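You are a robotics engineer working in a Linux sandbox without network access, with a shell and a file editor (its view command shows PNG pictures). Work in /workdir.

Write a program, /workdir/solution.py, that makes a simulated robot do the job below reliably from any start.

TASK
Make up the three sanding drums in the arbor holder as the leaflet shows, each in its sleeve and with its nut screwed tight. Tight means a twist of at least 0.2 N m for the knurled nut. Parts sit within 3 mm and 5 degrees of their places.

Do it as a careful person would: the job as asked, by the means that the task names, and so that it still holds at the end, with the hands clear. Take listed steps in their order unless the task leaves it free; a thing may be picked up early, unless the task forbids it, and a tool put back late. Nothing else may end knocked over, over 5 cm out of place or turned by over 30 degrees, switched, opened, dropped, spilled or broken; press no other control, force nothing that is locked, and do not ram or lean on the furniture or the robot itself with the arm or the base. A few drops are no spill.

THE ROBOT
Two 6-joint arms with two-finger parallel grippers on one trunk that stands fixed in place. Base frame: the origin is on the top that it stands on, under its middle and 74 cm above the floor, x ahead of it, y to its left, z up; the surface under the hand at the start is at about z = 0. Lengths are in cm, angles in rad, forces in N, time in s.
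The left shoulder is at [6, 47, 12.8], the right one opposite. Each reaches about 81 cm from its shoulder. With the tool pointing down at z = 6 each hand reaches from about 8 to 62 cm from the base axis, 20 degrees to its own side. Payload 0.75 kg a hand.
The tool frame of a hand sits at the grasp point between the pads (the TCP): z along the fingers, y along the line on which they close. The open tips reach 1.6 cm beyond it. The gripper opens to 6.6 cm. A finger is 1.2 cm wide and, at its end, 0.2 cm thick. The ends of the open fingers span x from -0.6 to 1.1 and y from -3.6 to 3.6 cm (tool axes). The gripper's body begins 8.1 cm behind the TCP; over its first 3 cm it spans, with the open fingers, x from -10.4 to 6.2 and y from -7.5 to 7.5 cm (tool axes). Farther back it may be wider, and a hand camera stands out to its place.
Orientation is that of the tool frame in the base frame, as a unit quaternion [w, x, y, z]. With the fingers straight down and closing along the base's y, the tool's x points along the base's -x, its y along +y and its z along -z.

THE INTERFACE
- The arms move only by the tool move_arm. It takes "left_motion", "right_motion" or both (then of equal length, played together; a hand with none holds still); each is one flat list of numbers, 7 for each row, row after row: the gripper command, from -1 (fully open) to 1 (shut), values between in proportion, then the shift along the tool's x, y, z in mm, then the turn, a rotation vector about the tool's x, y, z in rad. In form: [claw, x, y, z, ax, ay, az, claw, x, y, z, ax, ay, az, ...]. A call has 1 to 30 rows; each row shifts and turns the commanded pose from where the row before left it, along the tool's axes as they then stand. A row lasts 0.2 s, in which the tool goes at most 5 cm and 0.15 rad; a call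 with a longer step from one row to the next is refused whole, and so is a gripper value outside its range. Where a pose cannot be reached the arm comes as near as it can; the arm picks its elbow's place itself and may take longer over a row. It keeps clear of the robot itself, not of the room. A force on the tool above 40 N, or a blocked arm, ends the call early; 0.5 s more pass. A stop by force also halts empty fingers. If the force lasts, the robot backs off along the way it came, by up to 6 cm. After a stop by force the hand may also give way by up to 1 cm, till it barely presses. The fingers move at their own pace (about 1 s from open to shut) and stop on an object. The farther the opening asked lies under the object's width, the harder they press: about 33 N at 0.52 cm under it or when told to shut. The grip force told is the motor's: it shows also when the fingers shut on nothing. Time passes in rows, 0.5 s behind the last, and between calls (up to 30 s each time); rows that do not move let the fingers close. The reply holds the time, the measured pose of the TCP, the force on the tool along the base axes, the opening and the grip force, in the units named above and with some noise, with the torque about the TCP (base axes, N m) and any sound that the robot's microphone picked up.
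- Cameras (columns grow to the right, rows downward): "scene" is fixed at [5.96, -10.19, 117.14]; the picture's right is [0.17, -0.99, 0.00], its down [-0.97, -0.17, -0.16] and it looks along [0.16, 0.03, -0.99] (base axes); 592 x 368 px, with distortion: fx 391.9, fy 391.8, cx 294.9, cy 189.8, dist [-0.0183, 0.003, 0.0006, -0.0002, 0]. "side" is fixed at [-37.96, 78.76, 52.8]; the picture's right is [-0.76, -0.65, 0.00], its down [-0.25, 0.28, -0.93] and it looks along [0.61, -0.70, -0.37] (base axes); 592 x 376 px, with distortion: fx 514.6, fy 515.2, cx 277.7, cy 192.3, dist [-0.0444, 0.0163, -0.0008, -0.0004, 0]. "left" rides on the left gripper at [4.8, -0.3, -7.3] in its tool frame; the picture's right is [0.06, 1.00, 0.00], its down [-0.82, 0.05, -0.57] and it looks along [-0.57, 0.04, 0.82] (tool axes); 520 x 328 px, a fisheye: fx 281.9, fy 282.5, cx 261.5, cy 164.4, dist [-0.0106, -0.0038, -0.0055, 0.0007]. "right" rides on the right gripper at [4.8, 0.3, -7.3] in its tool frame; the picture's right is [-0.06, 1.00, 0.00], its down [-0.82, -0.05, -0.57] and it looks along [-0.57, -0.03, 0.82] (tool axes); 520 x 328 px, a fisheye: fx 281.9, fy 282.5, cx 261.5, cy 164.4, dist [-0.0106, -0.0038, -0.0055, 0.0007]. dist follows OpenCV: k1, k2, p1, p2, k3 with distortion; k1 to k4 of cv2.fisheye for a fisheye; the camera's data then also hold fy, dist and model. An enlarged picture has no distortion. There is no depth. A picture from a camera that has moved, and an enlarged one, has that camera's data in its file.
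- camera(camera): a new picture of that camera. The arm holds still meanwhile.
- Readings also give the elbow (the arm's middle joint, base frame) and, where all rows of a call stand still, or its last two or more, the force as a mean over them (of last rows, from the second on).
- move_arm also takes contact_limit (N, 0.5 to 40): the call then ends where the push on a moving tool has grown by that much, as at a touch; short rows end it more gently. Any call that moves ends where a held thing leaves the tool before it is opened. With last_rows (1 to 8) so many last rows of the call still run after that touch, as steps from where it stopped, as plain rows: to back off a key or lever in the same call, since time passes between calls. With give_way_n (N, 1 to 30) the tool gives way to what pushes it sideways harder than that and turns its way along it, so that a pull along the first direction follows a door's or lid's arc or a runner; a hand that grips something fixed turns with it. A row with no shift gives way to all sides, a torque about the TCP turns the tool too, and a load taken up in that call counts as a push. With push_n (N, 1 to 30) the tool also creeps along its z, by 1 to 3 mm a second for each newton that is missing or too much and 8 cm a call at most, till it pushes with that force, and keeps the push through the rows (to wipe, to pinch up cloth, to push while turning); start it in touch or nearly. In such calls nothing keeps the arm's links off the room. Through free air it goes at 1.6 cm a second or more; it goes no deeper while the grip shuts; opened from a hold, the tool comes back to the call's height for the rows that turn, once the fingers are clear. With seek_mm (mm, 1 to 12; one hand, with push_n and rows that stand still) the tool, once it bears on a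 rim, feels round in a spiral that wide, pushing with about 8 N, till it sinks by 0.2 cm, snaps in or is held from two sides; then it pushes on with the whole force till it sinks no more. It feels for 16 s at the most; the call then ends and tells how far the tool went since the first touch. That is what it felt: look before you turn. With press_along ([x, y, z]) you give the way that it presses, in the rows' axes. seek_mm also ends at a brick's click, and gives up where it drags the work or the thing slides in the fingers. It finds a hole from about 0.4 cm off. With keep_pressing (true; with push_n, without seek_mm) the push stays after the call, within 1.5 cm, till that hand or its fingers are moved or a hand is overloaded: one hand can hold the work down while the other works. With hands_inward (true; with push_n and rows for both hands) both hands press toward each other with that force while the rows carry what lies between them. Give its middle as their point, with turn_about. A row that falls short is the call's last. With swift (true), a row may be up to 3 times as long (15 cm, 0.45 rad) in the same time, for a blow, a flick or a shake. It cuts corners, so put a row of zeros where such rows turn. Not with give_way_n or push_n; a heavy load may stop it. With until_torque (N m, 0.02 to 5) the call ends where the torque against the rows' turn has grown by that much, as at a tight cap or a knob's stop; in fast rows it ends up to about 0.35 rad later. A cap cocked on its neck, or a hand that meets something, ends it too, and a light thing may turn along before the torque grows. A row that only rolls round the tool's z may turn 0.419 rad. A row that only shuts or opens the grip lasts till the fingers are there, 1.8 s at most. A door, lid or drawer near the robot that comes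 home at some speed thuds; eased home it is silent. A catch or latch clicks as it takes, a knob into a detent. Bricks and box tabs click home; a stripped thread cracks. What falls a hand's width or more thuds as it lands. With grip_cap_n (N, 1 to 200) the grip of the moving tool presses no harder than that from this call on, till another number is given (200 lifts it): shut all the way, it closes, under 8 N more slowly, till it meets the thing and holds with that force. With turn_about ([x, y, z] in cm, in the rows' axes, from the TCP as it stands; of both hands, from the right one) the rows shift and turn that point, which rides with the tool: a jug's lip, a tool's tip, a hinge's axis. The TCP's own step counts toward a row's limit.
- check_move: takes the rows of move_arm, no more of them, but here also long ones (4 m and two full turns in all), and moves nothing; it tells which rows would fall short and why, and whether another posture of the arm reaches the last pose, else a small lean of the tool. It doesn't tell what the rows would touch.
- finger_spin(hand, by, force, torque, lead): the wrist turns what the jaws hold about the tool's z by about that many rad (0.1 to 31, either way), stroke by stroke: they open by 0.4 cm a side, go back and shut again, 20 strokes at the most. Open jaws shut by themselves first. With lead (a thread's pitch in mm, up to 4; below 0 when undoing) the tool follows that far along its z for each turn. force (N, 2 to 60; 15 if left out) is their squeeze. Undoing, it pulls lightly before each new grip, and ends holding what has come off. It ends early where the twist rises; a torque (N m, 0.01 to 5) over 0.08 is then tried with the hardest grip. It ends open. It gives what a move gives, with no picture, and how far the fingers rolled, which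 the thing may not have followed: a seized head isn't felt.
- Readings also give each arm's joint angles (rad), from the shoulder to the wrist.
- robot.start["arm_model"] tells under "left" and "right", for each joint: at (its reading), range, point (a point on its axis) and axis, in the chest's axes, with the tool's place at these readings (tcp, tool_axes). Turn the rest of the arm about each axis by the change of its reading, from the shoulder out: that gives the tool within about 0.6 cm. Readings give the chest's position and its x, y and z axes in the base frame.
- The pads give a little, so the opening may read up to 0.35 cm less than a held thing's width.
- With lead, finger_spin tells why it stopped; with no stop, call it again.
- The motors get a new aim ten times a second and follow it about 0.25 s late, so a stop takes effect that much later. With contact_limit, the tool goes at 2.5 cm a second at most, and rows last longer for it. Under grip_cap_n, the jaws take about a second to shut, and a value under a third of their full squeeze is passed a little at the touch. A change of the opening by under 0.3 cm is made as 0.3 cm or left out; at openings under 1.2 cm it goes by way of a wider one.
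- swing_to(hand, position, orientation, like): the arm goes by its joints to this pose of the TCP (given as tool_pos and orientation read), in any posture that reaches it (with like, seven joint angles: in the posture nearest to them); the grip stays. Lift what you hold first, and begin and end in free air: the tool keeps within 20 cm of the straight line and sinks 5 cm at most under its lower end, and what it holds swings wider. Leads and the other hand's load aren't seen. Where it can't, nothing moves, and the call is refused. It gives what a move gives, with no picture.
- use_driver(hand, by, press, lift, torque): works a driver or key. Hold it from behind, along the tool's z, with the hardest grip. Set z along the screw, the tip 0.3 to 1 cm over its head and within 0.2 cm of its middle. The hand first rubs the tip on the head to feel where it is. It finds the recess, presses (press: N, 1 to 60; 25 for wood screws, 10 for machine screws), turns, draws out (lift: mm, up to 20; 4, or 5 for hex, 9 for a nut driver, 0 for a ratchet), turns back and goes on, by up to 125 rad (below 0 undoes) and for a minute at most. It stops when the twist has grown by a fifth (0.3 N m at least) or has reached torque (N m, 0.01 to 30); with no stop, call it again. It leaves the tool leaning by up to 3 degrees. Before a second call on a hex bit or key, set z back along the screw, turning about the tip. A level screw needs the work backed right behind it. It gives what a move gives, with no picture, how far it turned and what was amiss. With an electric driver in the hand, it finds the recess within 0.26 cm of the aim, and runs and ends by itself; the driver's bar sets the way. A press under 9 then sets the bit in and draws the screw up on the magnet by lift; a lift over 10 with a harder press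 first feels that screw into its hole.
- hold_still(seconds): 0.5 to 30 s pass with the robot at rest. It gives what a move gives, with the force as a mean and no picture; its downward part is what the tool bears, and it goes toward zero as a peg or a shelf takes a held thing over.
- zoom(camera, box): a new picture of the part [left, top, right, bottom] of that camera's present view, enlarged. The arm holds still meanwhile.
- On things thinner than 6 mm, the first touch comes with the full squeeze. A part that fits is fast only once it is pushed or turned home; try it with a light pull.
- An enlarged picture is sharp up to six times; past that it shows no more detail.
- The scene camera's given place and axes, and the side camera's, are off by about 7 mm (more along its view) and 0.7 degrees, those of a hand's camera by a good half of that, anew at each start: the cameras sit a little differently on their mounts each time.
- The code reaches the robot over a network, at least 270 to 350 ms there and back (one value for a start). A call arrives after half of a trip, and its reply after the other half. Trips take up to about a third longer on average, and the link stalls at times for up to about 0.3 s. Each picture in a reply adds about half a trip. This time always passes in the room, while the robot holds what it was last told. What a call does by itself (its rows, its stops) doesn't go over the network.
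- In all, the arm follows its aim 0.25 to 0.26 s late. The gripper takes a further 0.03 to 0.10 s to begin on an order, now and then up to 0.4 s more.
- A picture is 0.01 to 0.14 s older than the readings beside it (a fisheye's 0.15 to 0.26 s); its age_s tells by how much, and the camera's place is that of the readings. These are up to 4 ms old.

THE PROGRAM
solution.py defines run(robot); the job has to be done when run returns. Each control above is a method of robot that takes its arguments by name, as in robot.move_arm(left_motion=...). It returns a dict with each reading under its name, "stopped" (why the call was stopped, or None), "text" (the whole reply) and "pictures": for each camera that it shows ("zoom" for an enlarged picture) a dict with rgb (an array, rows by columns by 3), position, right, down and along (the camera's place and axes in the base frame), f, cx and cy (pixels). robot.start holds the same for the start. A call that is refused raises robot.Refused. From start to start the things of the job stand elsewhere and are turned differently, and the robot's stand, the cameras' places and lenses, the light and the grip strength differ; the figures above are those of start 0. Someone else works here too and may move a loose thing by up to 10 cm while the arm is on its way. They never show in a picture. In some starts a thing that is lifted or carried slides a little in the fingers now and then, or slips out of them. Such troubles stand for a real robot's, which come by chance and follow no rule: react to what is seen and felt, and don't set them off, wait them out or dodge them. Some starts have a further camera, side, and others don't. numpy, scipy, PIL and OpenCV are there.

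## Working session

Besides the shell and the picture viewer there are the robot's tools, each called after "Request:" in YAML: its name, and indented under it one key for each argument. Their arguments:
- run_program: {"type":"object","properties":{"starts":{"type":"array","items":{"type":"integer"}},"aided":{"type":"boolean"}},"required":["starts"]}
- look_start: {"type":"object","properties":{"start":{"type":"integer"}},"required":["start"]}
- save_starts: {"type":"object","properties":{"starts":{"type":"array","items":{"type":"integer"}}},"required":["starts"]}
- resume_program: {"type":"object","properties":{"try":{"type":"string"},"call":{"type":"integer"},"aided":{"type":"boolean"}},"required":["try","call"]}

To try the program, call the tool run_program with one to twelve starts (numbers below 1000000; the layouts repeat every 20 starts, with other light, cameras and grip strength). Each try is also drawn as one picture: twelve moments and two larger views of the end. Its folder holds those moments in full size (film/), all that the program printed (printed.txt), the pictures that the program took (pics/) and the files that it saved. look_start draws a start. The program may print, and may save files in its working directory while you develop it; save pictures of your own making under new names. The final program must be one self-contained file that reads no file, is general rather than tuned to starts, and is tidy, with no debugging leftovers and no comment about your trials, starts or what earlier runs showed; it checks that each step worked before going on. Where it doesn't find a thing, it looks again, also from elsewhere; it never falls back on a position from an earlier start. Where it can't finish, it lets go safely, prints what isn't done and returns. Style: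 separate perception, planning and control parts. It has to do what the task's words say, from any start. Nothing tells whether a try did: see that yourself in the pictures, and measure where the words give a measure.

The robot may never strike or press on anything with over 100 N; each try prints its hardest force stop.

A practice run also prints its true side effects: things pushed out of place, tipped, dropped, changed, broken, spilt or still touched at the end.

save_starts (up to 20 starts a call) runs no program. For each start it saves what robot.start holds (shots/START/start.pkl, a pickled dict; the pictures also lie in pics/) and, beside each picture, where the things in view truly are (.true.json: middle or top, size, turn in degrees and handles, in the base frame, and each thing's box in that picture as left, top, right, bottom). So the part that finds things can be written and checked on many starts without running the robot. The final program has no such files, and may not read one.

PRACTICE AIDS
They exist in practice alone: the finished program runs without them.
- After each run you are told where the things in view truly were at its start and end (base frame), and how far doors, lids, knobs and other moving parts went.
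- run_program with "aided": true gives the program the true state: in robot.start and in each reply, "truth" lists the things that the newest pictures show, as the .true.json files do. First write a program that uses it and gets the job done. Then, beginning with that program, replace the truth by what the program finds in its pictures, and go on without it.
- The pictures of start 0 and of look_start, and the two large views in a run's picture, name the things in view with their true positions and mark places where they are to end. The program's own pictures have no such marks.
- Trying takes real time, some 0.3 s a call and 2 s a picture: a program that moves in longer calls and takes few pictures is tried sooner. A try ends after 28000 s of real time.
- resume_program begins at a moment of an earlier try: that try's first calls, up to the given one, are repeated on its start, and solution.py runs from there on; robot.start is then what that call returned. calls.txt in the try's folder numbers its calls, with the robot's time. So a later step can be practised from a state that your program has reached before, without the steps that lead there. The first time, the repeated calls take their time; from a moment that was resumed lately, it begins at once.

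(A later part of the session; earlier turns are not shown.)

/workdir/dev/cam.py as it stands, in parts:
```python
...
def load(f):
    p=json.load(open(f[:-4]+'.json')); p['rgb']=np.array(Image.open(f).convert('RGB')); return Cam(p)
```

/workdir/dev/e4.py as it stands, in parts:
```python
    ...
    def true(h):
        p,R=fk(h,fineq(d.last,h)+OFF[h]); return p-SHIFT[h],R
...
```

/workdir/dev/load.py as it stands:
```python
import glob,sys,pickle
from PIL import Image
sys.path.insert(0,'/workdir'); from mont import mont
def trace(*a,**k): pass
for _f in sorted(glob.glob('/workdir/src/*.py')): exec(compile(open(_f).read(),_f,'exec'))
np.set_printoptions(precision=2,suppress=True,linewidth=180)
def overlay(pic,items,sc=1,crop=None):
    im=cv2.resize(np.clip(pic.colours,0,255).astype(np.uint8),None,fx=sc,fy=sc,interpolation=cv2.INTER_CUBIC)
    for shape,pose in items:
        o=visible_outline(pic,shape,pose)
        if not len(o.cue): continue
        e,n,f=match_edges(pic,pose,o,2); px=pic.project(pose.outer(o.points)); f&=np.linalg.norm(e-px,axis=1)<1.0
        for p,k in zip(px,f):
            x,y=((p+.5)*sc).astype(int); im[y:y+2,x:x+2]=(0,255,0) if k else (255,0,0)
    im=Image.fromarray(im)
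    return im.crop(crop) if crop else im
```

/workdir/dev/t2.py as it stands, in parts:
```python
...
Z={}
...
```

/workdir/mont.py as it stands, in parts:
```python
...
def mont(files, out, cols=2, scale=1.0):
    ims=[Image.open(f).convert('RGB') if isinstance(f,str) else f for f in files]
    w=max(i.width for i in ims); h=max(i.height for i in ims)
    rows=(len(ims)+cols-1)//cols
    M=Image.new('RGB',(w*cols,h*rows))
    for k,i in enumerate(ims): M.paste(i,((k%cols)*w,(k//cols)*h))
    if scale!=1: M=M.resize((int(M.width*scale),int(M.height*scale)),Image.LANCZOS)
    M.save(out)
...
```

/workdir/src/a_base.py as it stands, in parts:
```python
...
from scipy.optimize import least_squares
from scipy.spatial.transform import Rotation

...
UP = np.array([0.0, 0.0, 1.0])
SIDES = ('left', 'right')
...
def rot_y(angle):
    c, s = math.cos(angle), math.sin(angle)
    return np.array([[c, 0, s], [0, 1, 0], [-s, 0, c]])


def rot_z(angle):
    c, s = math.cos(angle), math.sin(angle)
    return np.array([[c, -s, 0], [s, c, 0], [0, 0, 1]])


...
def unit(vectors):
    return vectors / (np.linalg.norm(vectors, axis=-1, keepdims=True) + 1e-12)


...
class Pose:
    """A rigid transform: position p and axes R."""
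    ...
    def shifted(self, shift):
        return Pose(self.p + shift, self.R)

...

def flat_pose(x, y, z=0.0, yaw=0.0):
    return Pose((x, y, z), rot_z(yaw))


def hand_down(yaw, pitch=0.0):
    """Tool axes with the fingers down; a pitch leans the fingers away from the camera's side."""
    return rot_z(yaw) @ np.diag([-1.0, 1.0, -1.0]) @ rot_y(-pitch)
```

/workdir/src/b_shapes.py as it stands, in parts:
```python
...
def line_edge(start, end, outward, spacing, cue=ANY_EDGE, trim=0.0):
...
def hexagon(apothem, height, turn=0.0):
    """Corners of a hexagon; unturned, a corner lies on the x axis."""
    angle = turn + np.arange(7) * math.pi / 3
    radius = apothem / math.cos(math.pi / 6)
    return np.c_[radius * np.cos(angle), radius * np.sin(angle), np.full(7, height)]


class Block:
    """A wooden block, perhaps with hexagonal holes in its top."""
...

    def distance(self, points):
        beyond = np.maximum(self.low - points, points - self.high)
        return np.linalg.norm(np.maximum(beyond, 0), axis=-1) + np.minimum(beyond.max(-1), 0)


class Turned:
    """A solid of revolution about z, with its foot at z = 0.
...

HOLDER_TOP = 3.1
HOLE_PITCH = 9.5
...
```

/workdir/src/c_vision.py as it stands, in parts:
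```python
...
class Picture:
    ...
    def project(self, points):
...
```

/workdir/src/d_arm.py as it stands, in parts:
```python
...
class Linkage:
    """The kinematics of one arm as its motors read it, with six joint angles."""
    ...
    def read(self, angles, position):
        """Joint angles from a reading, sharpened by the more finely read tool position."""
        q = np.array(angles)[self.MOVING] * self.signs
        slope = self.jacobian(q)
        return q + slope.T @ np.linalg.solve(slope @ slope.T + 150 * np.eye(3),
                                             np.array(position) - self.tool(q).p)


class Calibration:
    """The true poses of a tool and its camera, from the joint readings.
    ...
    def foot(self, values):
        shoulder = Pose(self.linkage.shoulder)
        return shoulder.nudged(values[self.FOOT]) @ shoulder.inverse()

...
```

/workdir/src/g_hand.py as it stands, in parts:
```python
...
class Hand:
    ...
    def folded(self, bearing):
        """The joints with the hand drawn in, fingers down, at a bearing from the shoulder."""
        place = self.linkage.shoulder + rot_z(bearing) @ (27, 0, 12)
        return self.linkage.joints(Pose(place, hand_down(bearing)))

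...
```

```bash
cd /workdir && python3 - <<'E'
import re
s=open('src/a_base.py').read()
s=s.replace("from scipy.spatial.transform import Rotation","from scipy.spatial import ConvexHull\nfrom scipy.spatial.transform import Rotation")
s=s.replace('''def flat_pose(''','''class Trouble(Exception):
    """A step did not work out."""


def flat_pose(''')
open('src/a_base.py','w').write(s)
s=open('src/b_shapes.py').read()
s=s[:s.index("HOLDER_TOP = 3.1")]
s+='''class HexShanked(Turned):
    """A turned part whose foot is a hexagonal shank."""

    def shank_edges(self, eye):
        corners, edges = hexagon(SHANK_APOTHEM, SHANK_BEVEL), []
        normals = unit((corners[:-1] + corners[1:]) * (1, 1, 0))
        facing = normals @ eye > SHANK_APOTHEM
        for k, corner in enumerate(corners[:-1]):
            if facing[k] or facing[k - 1]:
                edges.append(line_edge(corner, corner + UP * (SHANK - SHANK_BEVEL), corner * (1, 1, 0),
                                       self.spacing))
            if facing[k]:
                edges.append(line_edge(corner, corners[k + 1], normals[k], self.spacing / 2, trim=0.1))
        return edges

    def straight_edges(self, eye):
        return super().straight_edges(eye) + self.shank_edges(eye)


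class Hull:
    """The convex hull of some points."""

    def __init__(self, points):
        faces = ConvexHull(points).equations
        self.normals, self.offsets = faces[:, :3], faces[:, 3]

    def hides(self, eye, points, margin):
        start = points @ self.normals.T + self.offsets - margin
        change = (eye - points) @ self.normals.T
        crossing = -start / np.where(np.abs(change) < 1e-9, 1e-9, change)
        entry = np.where(change < 0, crossing, 0).max(axis=1)
        return np.maximum(entry, 0) < np.where(change >= 0, crossing, 1).min(axis=1)


SIZES = ('small', 'medium', 'large')
HOLDER_TOP = 3.1
HOLES = dict(zip(SIZES, (9.5, 0.0, -9.5)))
HOLDER = Block((-5.1, -14, 0), (3.9, 14, HOLDER_TOP), tuple(HOLES.values()), 0.53)
RACK = Block((-1.8, -8, 0), (1.8, 8, 2.8))
RACK_SLOTS = (5.5, 0.0, -5.5)
LEAFLET = Block((0, -21, 0), (8, 21, 29.8))
LEAFLET_LEAN = 0.47
TABLE = Block((-200, -200, -10), (200, 200, 0))

SHANK, SHANK_APOTHEM, SHANK_BEVEL = 2.4, 0.5, 0.15
COLLAR_TOP, ARBOR_HEIGHT, SHAFT_RADIUS = 2.7, 9.2, 0.4
DRUM_HEIGHT, FLANGE, SLEEVE_HEIGHT, NUT_HEIGHT = 5.3, 0.3, 5.0, 1.4
DRUM_RADII = dict(zip(SIZES, (1.25, 1.9, 2.5)))


def arbor_shape(kind):
    neck = ARBOR_HEIGHT - 0.1
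    return kind([(0, 0.4), (SHANK_BEVEL, 0.48), (SHANK, 0.48), (SHANK, 1.1), (COLLAR_TOP, 1.1),
                 (COLLAR_TOP, SHAFT_RADIUS), (neck, SHAFT_RADIUS), (ARBOR_HEIGHT, 0.33)], -1.0,
                [(COLLAR_TOP, 1.1), (SHANK, 1.1), (ARBOR_HEIGHT, 0.33)],
                [(COLLAR_TOP, neck, SHAFT_RADIUS)], 0.07)


def drum_shape(radius):
    flange, bevel = radius + 0.25, 0.25
    return Turned([(0, flange), (FLANGE, flange), (FLANGE, radius), (DRUM_HEIGHT - bevel, radius),
                   (DRUM_HEIGHT, radius - bevel)], 0.45,
                  [(FLANGE, flange), (FLANGE, radius), (DRUM_HEIGHT, radius - bevel), (DRUM_HEIGHT, 0.45)],
                  [(FLANGE, DRUM_HEIGHT - bevel, radius)], 0.1)


def sleeve_shape(radius):
    inner, outer = radius + 0.03, radius + 0.24
    return Turned([(0, outer), (SLEEVE_HEIGHT, outer)], inner,
                  [(0, outer), (SLEEVE_HEIGHT, outer), (SLEEVE_HEIGHT, inner)],
                  [(0, SLEEVE_HEIGHT, outer)], 0.12)


ARBOR, BARE_ARBOR = arbor_shape(Turned), arbor_shape(HexShanked)
DRUMS = {size: drum_shape(radius) for size, radius in DRUM_RADII.items()}
SLEEVES = {size: sleeve_shape(radius) for size, radius in DRUM_RADII.items()}
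NUT = Turned([(0, 1.28), (1.33, 1.28), (NUT_HEIGHT, 1.22)], 0.43,
             [(NUT_HEIGHT, 1.25), (NUT_HEIGHT, 0.43)], [(0.3, 1.3, 1.28)], 0.07)

# The gripper in its tool frame.  A finger, by sections: z, x from, x to, inner face, outer face.
FULL_GAP = 6.6
FINGER = np.array([(1.6, -0.2, 0.8, 0, 0.2), (0, -0.5, 1.1, 0, 0.9), (-1.5, -0.8, 1.5, 0, 1.6),
                   (-4, -1.6, 2.3, 0.3, 2.8), (-6.4, -2.6, 2.6, 0.8, 2.8), (-8.1, -2.6, 2.6, 0.8, 2.8)])
GRIPPER_BLOCKS = [((-2.6, -7.5, -11.5), (2.6, 7.5, -8.1)), ((-10.4, -2.8, -15.5), (-2.6, 2.8, -9)),
                  ((2.6, -1.6, -10.5), (6.2, 1.6, -7)), ((-3.5, -3.5, -23), (3.5, 3.5, -11.5))]


def finger_points(gap, side, sections=FINGER):
    return np.array([(x, side * (gap / 2 + y), z) for z, x0, x1, y0, y1 in sections
                     for x in (x0, x1) for y in (y0, y1)])


def block_points(low, high, spacing=1.8):
    """Points all over the faces of a box."""
    ticks = [np.linspace(a, b, int((b - a) / spacing) + 2) for a, b in zip(low, high)]
    points = np.stack(np.meshgrid(*ticks), axis=-1).reshape(-1, 3)
    return points[np.any(np.isclose(points, low) | np.isclose(points, high), axis=1)]


@dataclass(eq=False)
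class Part:
    """A loose part; the pose is that of the middle of its foot."""
    kind: str
    size: str
    shape: Turned
    pose: Pose
    fitted: bool = False

    def __str__(self):
        return f'{self.size} {self.kind}'.strip()


@dataclass
class Bench:
    """What is known to stand on the table."""
    holder: Pose
    fixtures: list = field(default_factory=list)
    parts: list = field(default_factory=list)

    def solids(self, without=()):
        return ([(HOLDER, self.holder)] + self.fixtures
                + [(part.shape, part.pose) for part in self.parts if part not in without])

    def loose(self, kind, size):
        return [part for part in self.parts
                if part.kind == kind and part.size in ('', size) and not part.fitted]

    def stack(self, size):
        return {part.kind: part for part in self.parts if part.fitted and part.size == size}

    def seat(self, kind, size):
        """Where a part of the set of this size belongs."""
        if kind == 'arbor':
            return self.holder @ Pose((0, HOLES[size], HOLDER_TOP - SHANK))
        height = {'drum': 0.0, 'sleeve': FLANGE, 'nut': DRUM_HEIGHT}[kind]
        return self.stack(size)['arbor'].pose @ Pose(UP * (COLLAR_TOP + height))
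'''
s=s.replace('''    def distance(self, points):
        beyond =''','''    def hides(self, eye, points, margin):
        corners = np.array(list(itertools.product(*zip(self.low, self.high))))
        return Hull(corners).hides(eye, points, -margin)

    def distance(self, points):
        beyond =''')
open('src/b_shapes.py','w').write(s)
E
cd dev && cat > t4.py <<'E'
from t2 import *
ims=[]
for k,g,i in (('fingers',6.6,0),('fingers',6.6,1),('over_arbor',3.3,0),('arbor1',.66,0),('arbor1',.66,1),('shut',0,1)):
    ps,T=Z[k]; p=ps[i]; im=np.clip(p.colours*1.6,0,255).astype(np.uint8)
    for s in (-1,1):
        P=p.project(T.outer(finger_points(g,s,FINGER[:4]))).astype(np.int32).reshape(4,4,2)
        for j in range(4): cv2.polylines(im,[np.ascontiguousarray(P[:,j])],False,[(255,0,0),(0,255,0),(255,255,0),(0,255,255)][j])
    ims.append(Image.fromarray(im))
mont(ims,'/tmp/a.png',3,1)
E
python3 t4.py
```

```text
(no output)
```

View /tmp/a.png

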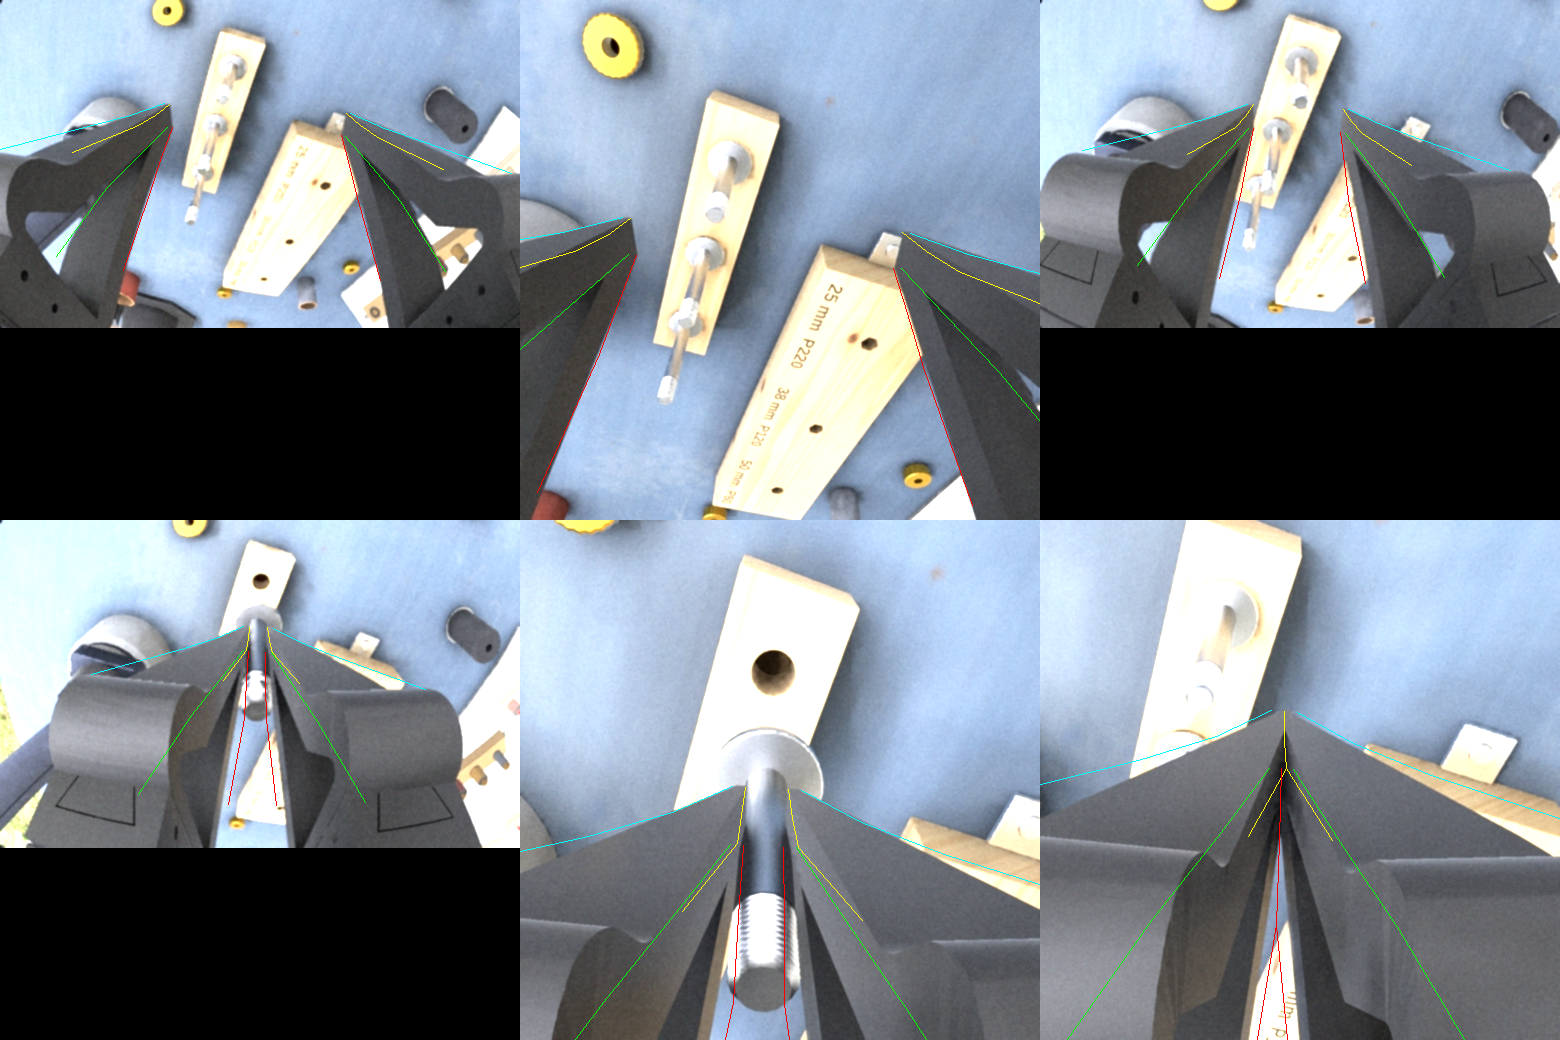

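```bash
cd /workdir && python3 - <<'E'
s=open('src/b_shapes.py').read()
s=s.replace("(0, -0.5, 1.1, 0, 0.9), (-1.5, -0.8, 1.5, 0, 1.6),\n                   (-4, -1.6, 2.3, 0.3, 2.8)","(0, -0.5, 1.1, 0.08, 0.9), (-1.5, -0.8, 1.5, 0.16, 1.6),\n                   (-4, -1.6, 2.3, 0.35, 2.8)")
open('src/b_shapes.py','w').write(s)
E
cat > src/f_plan.py <<'E'
# ======================================================================================
# Planning: grasps and ways
# ======================================================================================

@dataclass(frozen=True)
class Handling:
    """How a kind of part is taken and put."""
    height: float       # of the grasp point over the part's foot
    pad: tuple          # the grasp point in the tool frame
    width: float        # room left beside the part by each open finger
    force: float        # of the grip, N
    pitches: tuple      # of the tool, the best first
    lead_in: float      # how far over its seat the part first meets what takes it


HANDLING = {
    'arbor': Handling(5.9, (0.28, 0, 0.5), 1.0, 40, (0.35, 0.5, 0.2, 0.65), SHANK),
    'drum': Handling(3.4, (0.28, 0, 0.5), 0.9, 20, (0.2, 0.35, 0.05, 0.5, 0.65, -0.15),
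                     ARBOR_HEIGHT - COLLAR_TOP),
    'sleeve': Handling(3.2, (0.28, 0, 0.5), 0.9, 5, (0.2, 0.35, 0.05, 0.5, 0.65, -0.15),
                       DRUM_HEIGHT - FLANGE),
    'nut': Handling(0.3, (0.08, 0, 1.6), 0.8, 20, (0.0, 0.2, 0.4, 0.6, -0.2),
                    ARBOR_HEIGHT - COLLAR_TOP - DRUM_HEIGHT),
}
YAW_OFFSETS = np.radians([0, 20, -20, 40, -40, 60, -60, 85, -85, 110, -110, 140, -140])
GRIPPER_BODY = np.concatenate([block_points(*block) for block in GRIPPER_BLOCKS])
FINE_FINGER = np.array([[np.interp(-z, -FINGER[:, 0], column) for column in FINGER.T]
                        for z in np.linspace(FINGER[0, 0], FINGER[-1, 0], 12)])
MAST = [(Turned([(0, 5.2), (5, 5.2)], -1, [], [], 1), Pose()),
        (Turned([(0, 3.2), (70, 3.2)], -1, [], [], 1), Pose())]
ARM_BASE = Turned([(0, 10), (9, 10)], -1, [], [], 1)


def grasp_width(part):
    return 2 * float(np.interp(HANDLING[part.kind].height, part.shape.heights, part.shape.radii))


def opening_for(part):
    return min(FULL_GAP, grasp_width(part) + 2 * HANDLING[part.kind].width)


def grasp_pose(kind, foot, yaw, pitch):
    """The tool's pose that holds an upright part whose foot is at this point."""
    handling, axes = HANDLING[kind], hand_down(yaw, pitch)
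    lean = 0.55 * abs(math.sin(pitch)) if kind == 'nut' else 0.0
    return Pose(foot + UP * (handling.height + lean) - axes @ handling.pad, axes)


def surface_points(shape):
    angle = np.arange(8) * math.pi / 4
    return np.array([(r * math.cos(a), r * math.sin(a), z) for a in angle
                     for z, r in zip(shape.heights, shape.radii)])


class Planner:
    """Finds poses and ways for one arm that keep clear of what is on the bench."""

    def __init__(self, calibration, bench):
        self.calibration, self.linkage, self.bench = calibration, calibration.linkage, bench
        self.base = flat_pose(*self.linkage.shoulder[:2])

    def bearing(self, point):
        return math.atan2(point[1] - self.base.p[1], point[0] - self.base.p[0])

    def joints(self, tool):
        """The joints for a tool pose, or None if it needs an awkward posture."""
        q = self.calibration.joints(tool)
        if q is None:
            return None
        low, high = self.linkage.limits.T
        handy = 0.45 < q[2] < 2.75 and abs(q[3]) < 1.3 and q[4] > 0.4 and q[1] > -0.95
        return q if handy and np.all((q > low + 0.1) & (q < high - 0.1)) else None

    def room(self, tool, gap, without=(), load=None):
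        """The least distance of the hand and its load from anything, less a safety margin."""
        fingers = np.concatenate([finger_points(gap, side, FINE_FINGER) for side in (-1, 1)])
        local = np.concatenate([fingers, GRIPPER_BODY] + ([] if load is None else [load]))
        margins = np.interp(-local[:, 2], (0, 8), (0.3, 1.2))
        points = tool.outer(local)
        least = np.min(points[:, 2] - margins + 0.2)
        for shape, pose in self.bench.solids(without) + MAST + [(ARM_BASE, self.base)]:
            if shape.distance(pose.inner(tool.p)) < 30:
                least = min(least, np.min(shape.distance(pose.inner(points)) - margins))
        return least

    def cost(self, tool, rise, gap, without):
        """How awkward it is to come straight down to a pose from this far above; None if it can't be."""
        postures = [self.joints(tool.raised(height)) for height in (0, rise)]
        if any(q is None for q in postures):
            return None
        room = min(self.room(tool.raised(height), gap, without) for height in np.linspace(0, rise, 3))
        if room < 0:
            return None
        stretch = max(0.0, 0.9 - postures[1][2]) + max(0.0, postures[0][2] - 2.4)
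        return 1.5 * max(0.0, 1.0 - room) + 1.5 * stretch + 0.5 * abs(postures[0][3])

    def approaches(self, part, foot, pitch, rise, without, leeway=0.0):
        """The (cost, yaw) at which the part can be held at a place, the best first.

        With a leeway, the hand must be free to turn so far to either side.
        """
        found = []
        for offset in YAW_OFFSETS:
            if found and 0.3 * abs(offset) > min(found)[0] + 0.3:
                break
            yaw = self.bearing(foot) + offset
            costs = [self.cost(grasp_pose(part.kind, foot, yaw + turn, pitch), rise, opening_for(part), without)
                     for turn in {-leeway, 0.0, leeway}]
            if None not in costs:
                found.append((np.mean(costs) + 0.3 * abs(offset), yaw))
        return sorted(found)

    def pickups(self, part, pitch, foot=None):
        rise = part.shape.height - HANDLING[part.kind].height + 3.0
        return self.approaches(part, part.pose.p if foot is None else foot, pitch, rise, [part])

    def placings(self, part, size, pitch):
        if part.kind == 'nut' and pitch:
            return []
        return self.approaches(part, self.bench.seat(part.kind, size).p, pitch,
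                               HANDLING[part.kind].lead_in + 1.2, [part, *self.bench.stack(size).values()],
                               0.55 if part.kind == 'arbor' else 0.0)

    def lifted(self, q, height):
        """The joints with the tool at least so high, drawn in as far as that needs."""
        tool = self.calibration.tool(q)
        inward = -rot_z(self.bearing(tool.p))[:, 0]
        for back in range(0, 16, 2):
            raised = self.joints(tool.raised(max(0.0, height - tool.p[2])).shifted(inward * back))
            if raised is not None:
                return raised
        return q

    def folded(self, bearing):
        """The joints with the hand drawn in, fingers down, at a bearing from the shoulder."""
        place = self.linkage.shoulder + rot_z(bearing) @ (27, 0, 12)
        return self.linkage.joints(Pose(place, hand_down(bearing)))

    def way(self, start, goal, gap, without=(), load=None):
        """Joint waypoints from start to goal: the lowest way that keeps a good distance."""
        def room(q):
            return self.room(self.calibration.tool(q), gap, without, load)

        def shortfall(waypoints):
            worst = 0.0
            for a, b in zip([start, *waypoints], waypoints):
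                for q in np.linspace(a, b, int(np.abs((b - a) * (50, 50, 45, 22, 22, 10)).max() / 1.5) + 2):
                    place = self.calibration.tool(q).p
                    wanted = min(2.0, *(r - 0.3 + 0.2 * np.linalg.norm(place - p) for p, r in ends))
                    worst = max(worst, wanted - room(q))
            return worst

        ends = [(self.calibration.tool(q).p, room(q)) for q in (start, goal)]
        ways = [[goal]] + [[self.lifted(start, z), self.lifted(goal, z), goal] for z in (10, 13, 16, 19, 22)]
        ways.append([self.lifted(start, 20), self.folded(start[0]), self.folded(goal[0]),
                     self.lifted(goal, 20), goal])
        shortfalls = []
        for waypoints in ways:
            shortfalls.append(shortfall(waypoints))
            if shortfalls[-1] <= 0:
                break
        if min(shortfalls) > 1.5:
            raise Trouble('no clear way')
        return ways[int(np.argmin(shortfalls))]

    def viewpoint(self, target, yaw, pitch, distance):
        """The tool's pose that has the target in the clear part of its camera's view."""
        axes = hand_down(yaw, pitch)
        return Pose(target - axes @ (self.calibration.mount.p + distance * np.array([-0.34, 0, 0.94])), axes)

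    def calibration_views(self):
        """Postures that show the holder from many sides, the plainest first."""
        views = []
        for offset, pitch, y, distance in itertools.product((0, 0.6, -0.6, 1.3, -1.3), (0.2, -0.15, 0.55),
                                                            (0, 6, -6), (26, 21)):
            target = self.bench.holder.outer((0, y, HOLDER_TOP))
            tool = self.viewpoint(target, self.bearing(target) + offset, pitch, distance)
            q = self.joints(tool)
            if q is not None and self.room(tool, FULL_GAP) > 3.0:
                views.append(q)
        return views


@dataclass
class Errand:
    """One carry of a part by one arm: to its seat, or to a spot on the table."""
    cost: float
    side: str
    part: Part
    pitch: float
    yaw: float
    spot: np.ndarray = None


def pitch_cost(part, pitch):
    return 0.25 * HANDLING[part.kind].pitches.index(pitch)


def direct_errands(planners, part, size, foot=None):
    errands = []
    for (side, planner), pitch in itertools.product(planners.items(), HANDLING[part.kind].pitches):
        placings = planner.placings(part, size, pitch)
        pickups = placings and planner.pickups(part, pitch, foot)
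        if pickups:
            errands.append(Errand(placings[0][0] + pickups[0][0] + pitch_cost(part, pitch), side, part,
                                  pitch, placings[0][1]))
    return errands


def free_spots(bench, part):
    """Places between the arms where a part can stand well apart from all else, the roomiest first."""
    spots = np.array([(x, y, 0.0) for x in range(10, 50, 3) for y in range(-24, 25, 3)])
    room = np.min([shape.distance(pose.inner(spots + UP)) for shape, pose in bench.solids([part]) + MAST], axis=0)
    merit = np.minimum(room, 8) - 0.15 * np.abs(spots[:, 1]) - 0.1 * spots[:, 0]
    return [spots[k] for k in np.argsort(-merit) if room[k] > part.shape.radius + 2.5]


def relay_errands(planners, bench, part, size):
    """Carries to a spot from which the part can be taken to its seat."""
    pickups = {(side, pitch): planners[side].pickups(part, pitch)
               for side in planners for pitch in HANDLING[part.kind].pitches}
    errands = []
    for spot in free_spots(bench, part):
        for (side, pitch), ways in pickups.items():
            put = ways and planners[side].pickups(part, pitch, spot)
            onward = put and direct_errands(planners, part, size, spot)
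            if onward:
                cost = ways[0][0] + put[0][0] + pitch_cost(part, pitch) + min(e.cost for e in onward)
                errands.append(Errand(cost + 2.5, side, part, pitch, put[0][1], spot))
                break
        if len(errands) >= 4:
            break
    return errands


def choose_errand(planners, bench, kind, sizes):
    """The easiest next carry for one of the sizes that still lack this kind of part."""
    options = []
    for size in sizes:
        errands = [e for part in bench.loose(kind, size) for e in direct_errands(planners, part, size)]
        if kind != 'arbor' and min((e.cost for e in errands), default=9) > 3.0:
            errands += [e for part in bench.loose(kind, size) for e in relay_errands(planners, bench, part, size)]
        if errands:
            options.append((size, min(errands, key=lambda errand: errand.cost)))
    if not options:
        raise Trouble(f'no {kind} within reach')
    return max(options, key=lambda option: option[1].cost)
E
cat > dev/truth.py <<'E'
def true_bench(things):
    ar=[t for t in things if t['name']=='arbor']; ax=ar[0]['centre'][0]; ay=np.mean([a['centre'][1] for a in ar])
    b=Bench(flat_pose(ax+12.1,ay-12.5)); b.fixtures.append((RACK,flat_pose(ax,ay)))
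    lf=[t for t in things if t['name']=='leaflet']
    c,yaw=(lf[0]['centre'],math.radians(lf[0]['yaw']+90)) if lf else ((ax+39,ay-10),0)
    b.fixtures.append((LEAFLET,flat_pose(c[0],c[1],0,yaw)@Pose((-9.65,0,0),rot_y(LEAFLET_LEAN))))
    for t in things:
        n=t['name'].split(); p=flat_pose(*t['centre'][:2],t['foot_top_z'][0])
        if n[-1]=='arbor': b.parts.append(Part('arbor','',ARBOR,p))
        if n[-1]=='nut': b.parts.append(Part('nut','',NUT,p))
        if n[-1]=='drum': b.parts.append(Part('drum',n[0],DRUMS[n[0]],p))
        if n[-1]=='sleeve': b.parts.append(Part('sleeve',n[0],SLEEVES[n[0]],p))
    return b
E
cd dev && cat > t5.py <<'E'
from load import *
import json,time
exec(open('truth.py').read())
def things(s):
    seen={}
    for f in glob.glob(f'../shots/{s}/pics/*.true.json'):
        for t in json.load(open(f))['things']: seen[(t['name'],tuple(t['centre'][:2]))]=t
    return list(seen.values())
if __name__=='__main__':
  for s in map(int,sys.argv[1:]) if sys.argv[1:] else range(20):
    st=pickle.load(open(f'../shots/{s}/start.pkl','rb')); b=true_bench(things(s)); t=time.time()
    P={h:Planner(Calibration(Linkage(st,h),Pose((4.8,0,-7.3))),b) for h in SIDES}; o=[]
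    for kind in HANDLING:
        sizes=list(SIZES)
        while sizes:
            try: size,e=choose_errand(P,b,kind,sizes)
            except Trouble as x: o.append(f'!!{x}'); break
            o.append(f'{kind[0]}{size[0]}:{e.side[0].upper()}{e.pitch}/{e.cost:.1f}'+('' if e.spot is None else f'->{e.spot[:2].astype(int)}'))
            if e.spot is None: e.part.pose=b.seat(kind,size); e.part.size=size; e.part.fitted=True; sizes.remove(size)
            else: e.part.pose=Pose(e.spot)
            if len(o)>20: break
        if o[-1][0]=='!': break
    print(s,'%.0fs'%(time.time()-t),[len(P[h].calibration_views()) for h in SIDES],*o,flush=True)
E
python3 t5.py
```

```text
0 9s [44, 69] al:R0.35/0.5 as:L0.35/0.1 am:L0.35/0.3 dl:R0.2/0.1 ds:L0.2/0.1 dm:L0.2/0.0 sl:R0.2/1.1 ss:R0.2/0.4 sm:R0.2/0.4 nm:R0.0/1.4 nl:R0.0/1.6 ns:L0.0/1.2
1 7s [49, 52] al:R0.35/0.1 as:L0.35/0.1 am:L0.35/0.3 dm:L0.2/0.2 dl:R0.2/0.0 ds:L0.2/0.0 ss:L0.65/1.5 sm:R0.35/0.3 sl:R0.2/0.0 nm:R0.0/1.7 nl:R0.0/1.3 ns:L0.0/1.2
2 11s [42, 70] al:R0.35/0.1 as:R0.35/0.1 am:R0.35/0.3 dl:L0.5/4.2->[ 10 -18] dm:R0.2/0.0 ds:L0.2/0.0 dl:R0.2/0.0 sl:R0.2/0.5 sm:R0.2/0.3 ss:R0.2/0.2 ns:R0.0/1.5 nm:R0.0/1.4 nl:R0.0/1.9
3 10s [44, 69] al:R0.35/0.5 as:L0.35/0.1 am:L0.35/0.3 dl:L0.5/2.1 ds:L0.2/0.0 dm:L0.2/0.0 ss:R0.2/0.7 sl:R0.2/0.2 sm:R0.2/0.1 ns:L0.0/1.2 nm:R0.0/1.2 nl:R0.0/1.3
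4 7s [61, 32] al:L0.35/0.2 as:L0.35/0.1 am:L0.35/0.2 dm:L0.2/0.5 dl:L0.35/0.5 ds:L0.2/0.4 ss:L0.5/1.4 sm:R0.35/0.3 sl:R0.2/0.0 nm:L0.0/1.2 ns:R0.0/6.1->[13  0] ns:L0.0/1.2 nl:R0.0/1.2
5 11s [71, 44] as:L0.35/0.4 al:L0.35/0.1 am:R0.35/0.3 ds:L0.2/1.1 dm:L0.2/0.0 dl:L0.2/0.0 sm:R0.35/0.5 sl:L0.2/0.3 ss:L0.2/0.1 ns:L0.0/1.4 nm:R0.0/1.3 nl:R0.0/1.3
6 10s [63, 45] as:L0.35/0.3 am:R0.35/0.1 al:L0.35/0.3 dl:L0.2/0.2 ds:L0.2/0.0 dm:L0.2/0.0 ss:L0.35/1.1 sm:L0.2/0.9 sl:R0.2/0.4 ns:L0.0/1.2 nm:R0.0/1.6 nl:R0.0/1.2
7 10s [42, 70] al:R0.35/0.1 as:R0.35/0.1 am:R0.35/0.3 dl:L0.35/2.8->[ 10 -15] dm:L0.2/0.1 dl:R0.2/0.0 ds:L0.2/0.0 sl:R0.05/0.9 sm:R0.2/0.1 ss:R0.2/0.0 ns:L0.0/1.2 nm:R0.0/1.8 nl:R0.0/1.9
8 7s [61, 32] al:L0.35/0.2 as:L0.35/0.1 am:L0.35/0.2 dl:L0.35/1.4 dm:L0.2/0.0 ds:L0.2/0.0 ss:L0.35/0.3 sm:R0.35/0.2 sl:R0.2/0.0 nm:L0.0/1.2 ns:R0.0/6.1->[13  0] ns:L0.0/1.2 nl:R0.0/1.2
9 8s [78, 28] as:L0.35/0.4 am:L0.35/0.3 al:L0.35/0.3 dm:L0.2/0.4 ds:L0.2/0.0 dl:L0.2/0.0 sm:R0.35/0.6 ss:L0.35/0.6 sl:R0.2/0.0 nl:R0.0/1.3 ns:L0.0/1.2 nm:L0.2/6.5->[13  0] nm:L0.0/1.2
10 9s [42, 70] al:R0.35/0.1 as:R0.35/0.1 am:R0.35/0.3 dm:L0.2/0.1 dl:R0.2/0.2 ds:L0.2/0.0 sm:R-0.15/1.6 ss:R0.2/0.0 sl:R0.2/0.0 ns:R0.0/1.5 nm:R0.0/1.2 nl:R0.0/1.3
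11 9s [49, 52] al:R0.35/0.1 as:L0.35/0.1 am:L0.35/0.3 dl:L0.5/1.3 dm:L0.35/0.2 ds:L0.2/0.1 ss:R0.5/1.4 sl:R0.2/0.0 sm:R0.2/0.0 nm:R0.0/1.7 ns:R0.0/6.1->[13  0] ns:L0.0/1.2 nl:L0.4/7.7->[13  0] nl:R0.0/1.2
12 10s [42, 70] al:R0.35/0.1 as:R0.35/0.1 am:R0.35/0.3 dl:R0.5/0.8 dm:L0.2/0.1 ds:L0.2/0.0 ss:R0.2/0.7 sm:R0.2/0.2 sl:R0.2/0.0 ns:R0.0/1.5 nm:R0.0/1.6 nl:R0.2/7.1->[10 -9] nl:R0.0/1.2
13 8s [30, 67] al:R0.35/0.1 am:R0.35/0.2 as:L0.35/0.1 dm:L0.35/0.6 ds:L0.2/0.1 dl:R0.2/0.0 ss:R0.2/0.5 sl:R0.2/0.0 sm:R0.2/0.0 ns:R0.0/6.3->[13  0] ns:L0.0/1.3 nm:R0.0/2.1 nl:R0.2/6.5->[13  0] nl:R0.0/1.2
14 10s [53, 58] al:R0.35/0.1 am:L0.35/0.1 as:L0.35/0.1 dl:L0.35/0.5 ds:L0.2/0.1 dm:L0.2/0.0 ss:R0.35/0.5 sm:L0.2/0.0 sl:R0.2/0.0 ns:L0.0/1.2 nm:R0.0/1.2 nl:L0.0/6.1->[13 -6] nl:R0.0/1.2
15 12s [42, 70] al:R0.35/0.1 as:R0.35/0.1 am:R0.35/0.3 dl:L0.2/3.5->[16 -9] ds:L0.2/0.3 dm:L0.2/0.1 dl:R0.2/0.0 ss:R0.2/0.4 sm:R0.2/0.0 sl:R0.2/0.0 ns:R0.0/1.6 nm:R0.0/1.4 nl:L0.6/7.8->[ 13 -12] nl:R0.0/1.2
16 10s [53, 57] al:R0.35/0.1 as:L0.35/0.1 am:L0.35/0.3 dl:L0.5/2.6 ds:L0.2/0.1 dm:L0.2/0.0 ss:R0.35/1.4 sl:R0.2/1.0 sm:R0.2/0.3 ns:R0.0/6.1->[13 -3] nm:R0.0/1.2 ns:R0.0/6.2->[13 -3] ns:L0.0/1.2 nl:R0.0/1.2
17 7s [30, 67] al:R0.35/0.1 am:R0.35/0.2 as:L0.35/0.1 dm:L0.35/0.8 dl:R0.2/0.0 ds:L0.2/0.0 ss:R0.35/0.5 sm:R0.2/0.1 sl:R0.2/0.1 ns:L0.0/1.3 nm:R0.0/1.2 nl:R0.0/1.2
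18 10s [61, 32] al:L0.35/0.2 as:L0.35/0.1 am:L0.35/0.2 dl:L0.35/1.5 ds:L0.2/0.8 dm:L0.2/0.0 ss:R0.2/2.5->[16  0] sm:R0.35/0.2 ss:L0.2/0.0 sl:R0.2/0.0 nm:R0.0/6.3->[13  0] nm:L0.0/1.2 ns:L0.6/7.8->[13 -3] ns:L0.0/1.2 nl:R0.0/1.2
19 8s [61, 31] al:L0.35/0.2 as:L0.35/0.1 am:L0.35/0.2 dl:L0.35/0.6 ds:L0.2/0.5 dm:L0.2/0.0 sl:R0.05/3.0 ss:L0.65/2.8 sm:R0.35/0.5 nm:L0.0/1.2 ns:R0.0/6.1->[13  0] ns:L0.0/1.2 nl:R0.0/1.2
```

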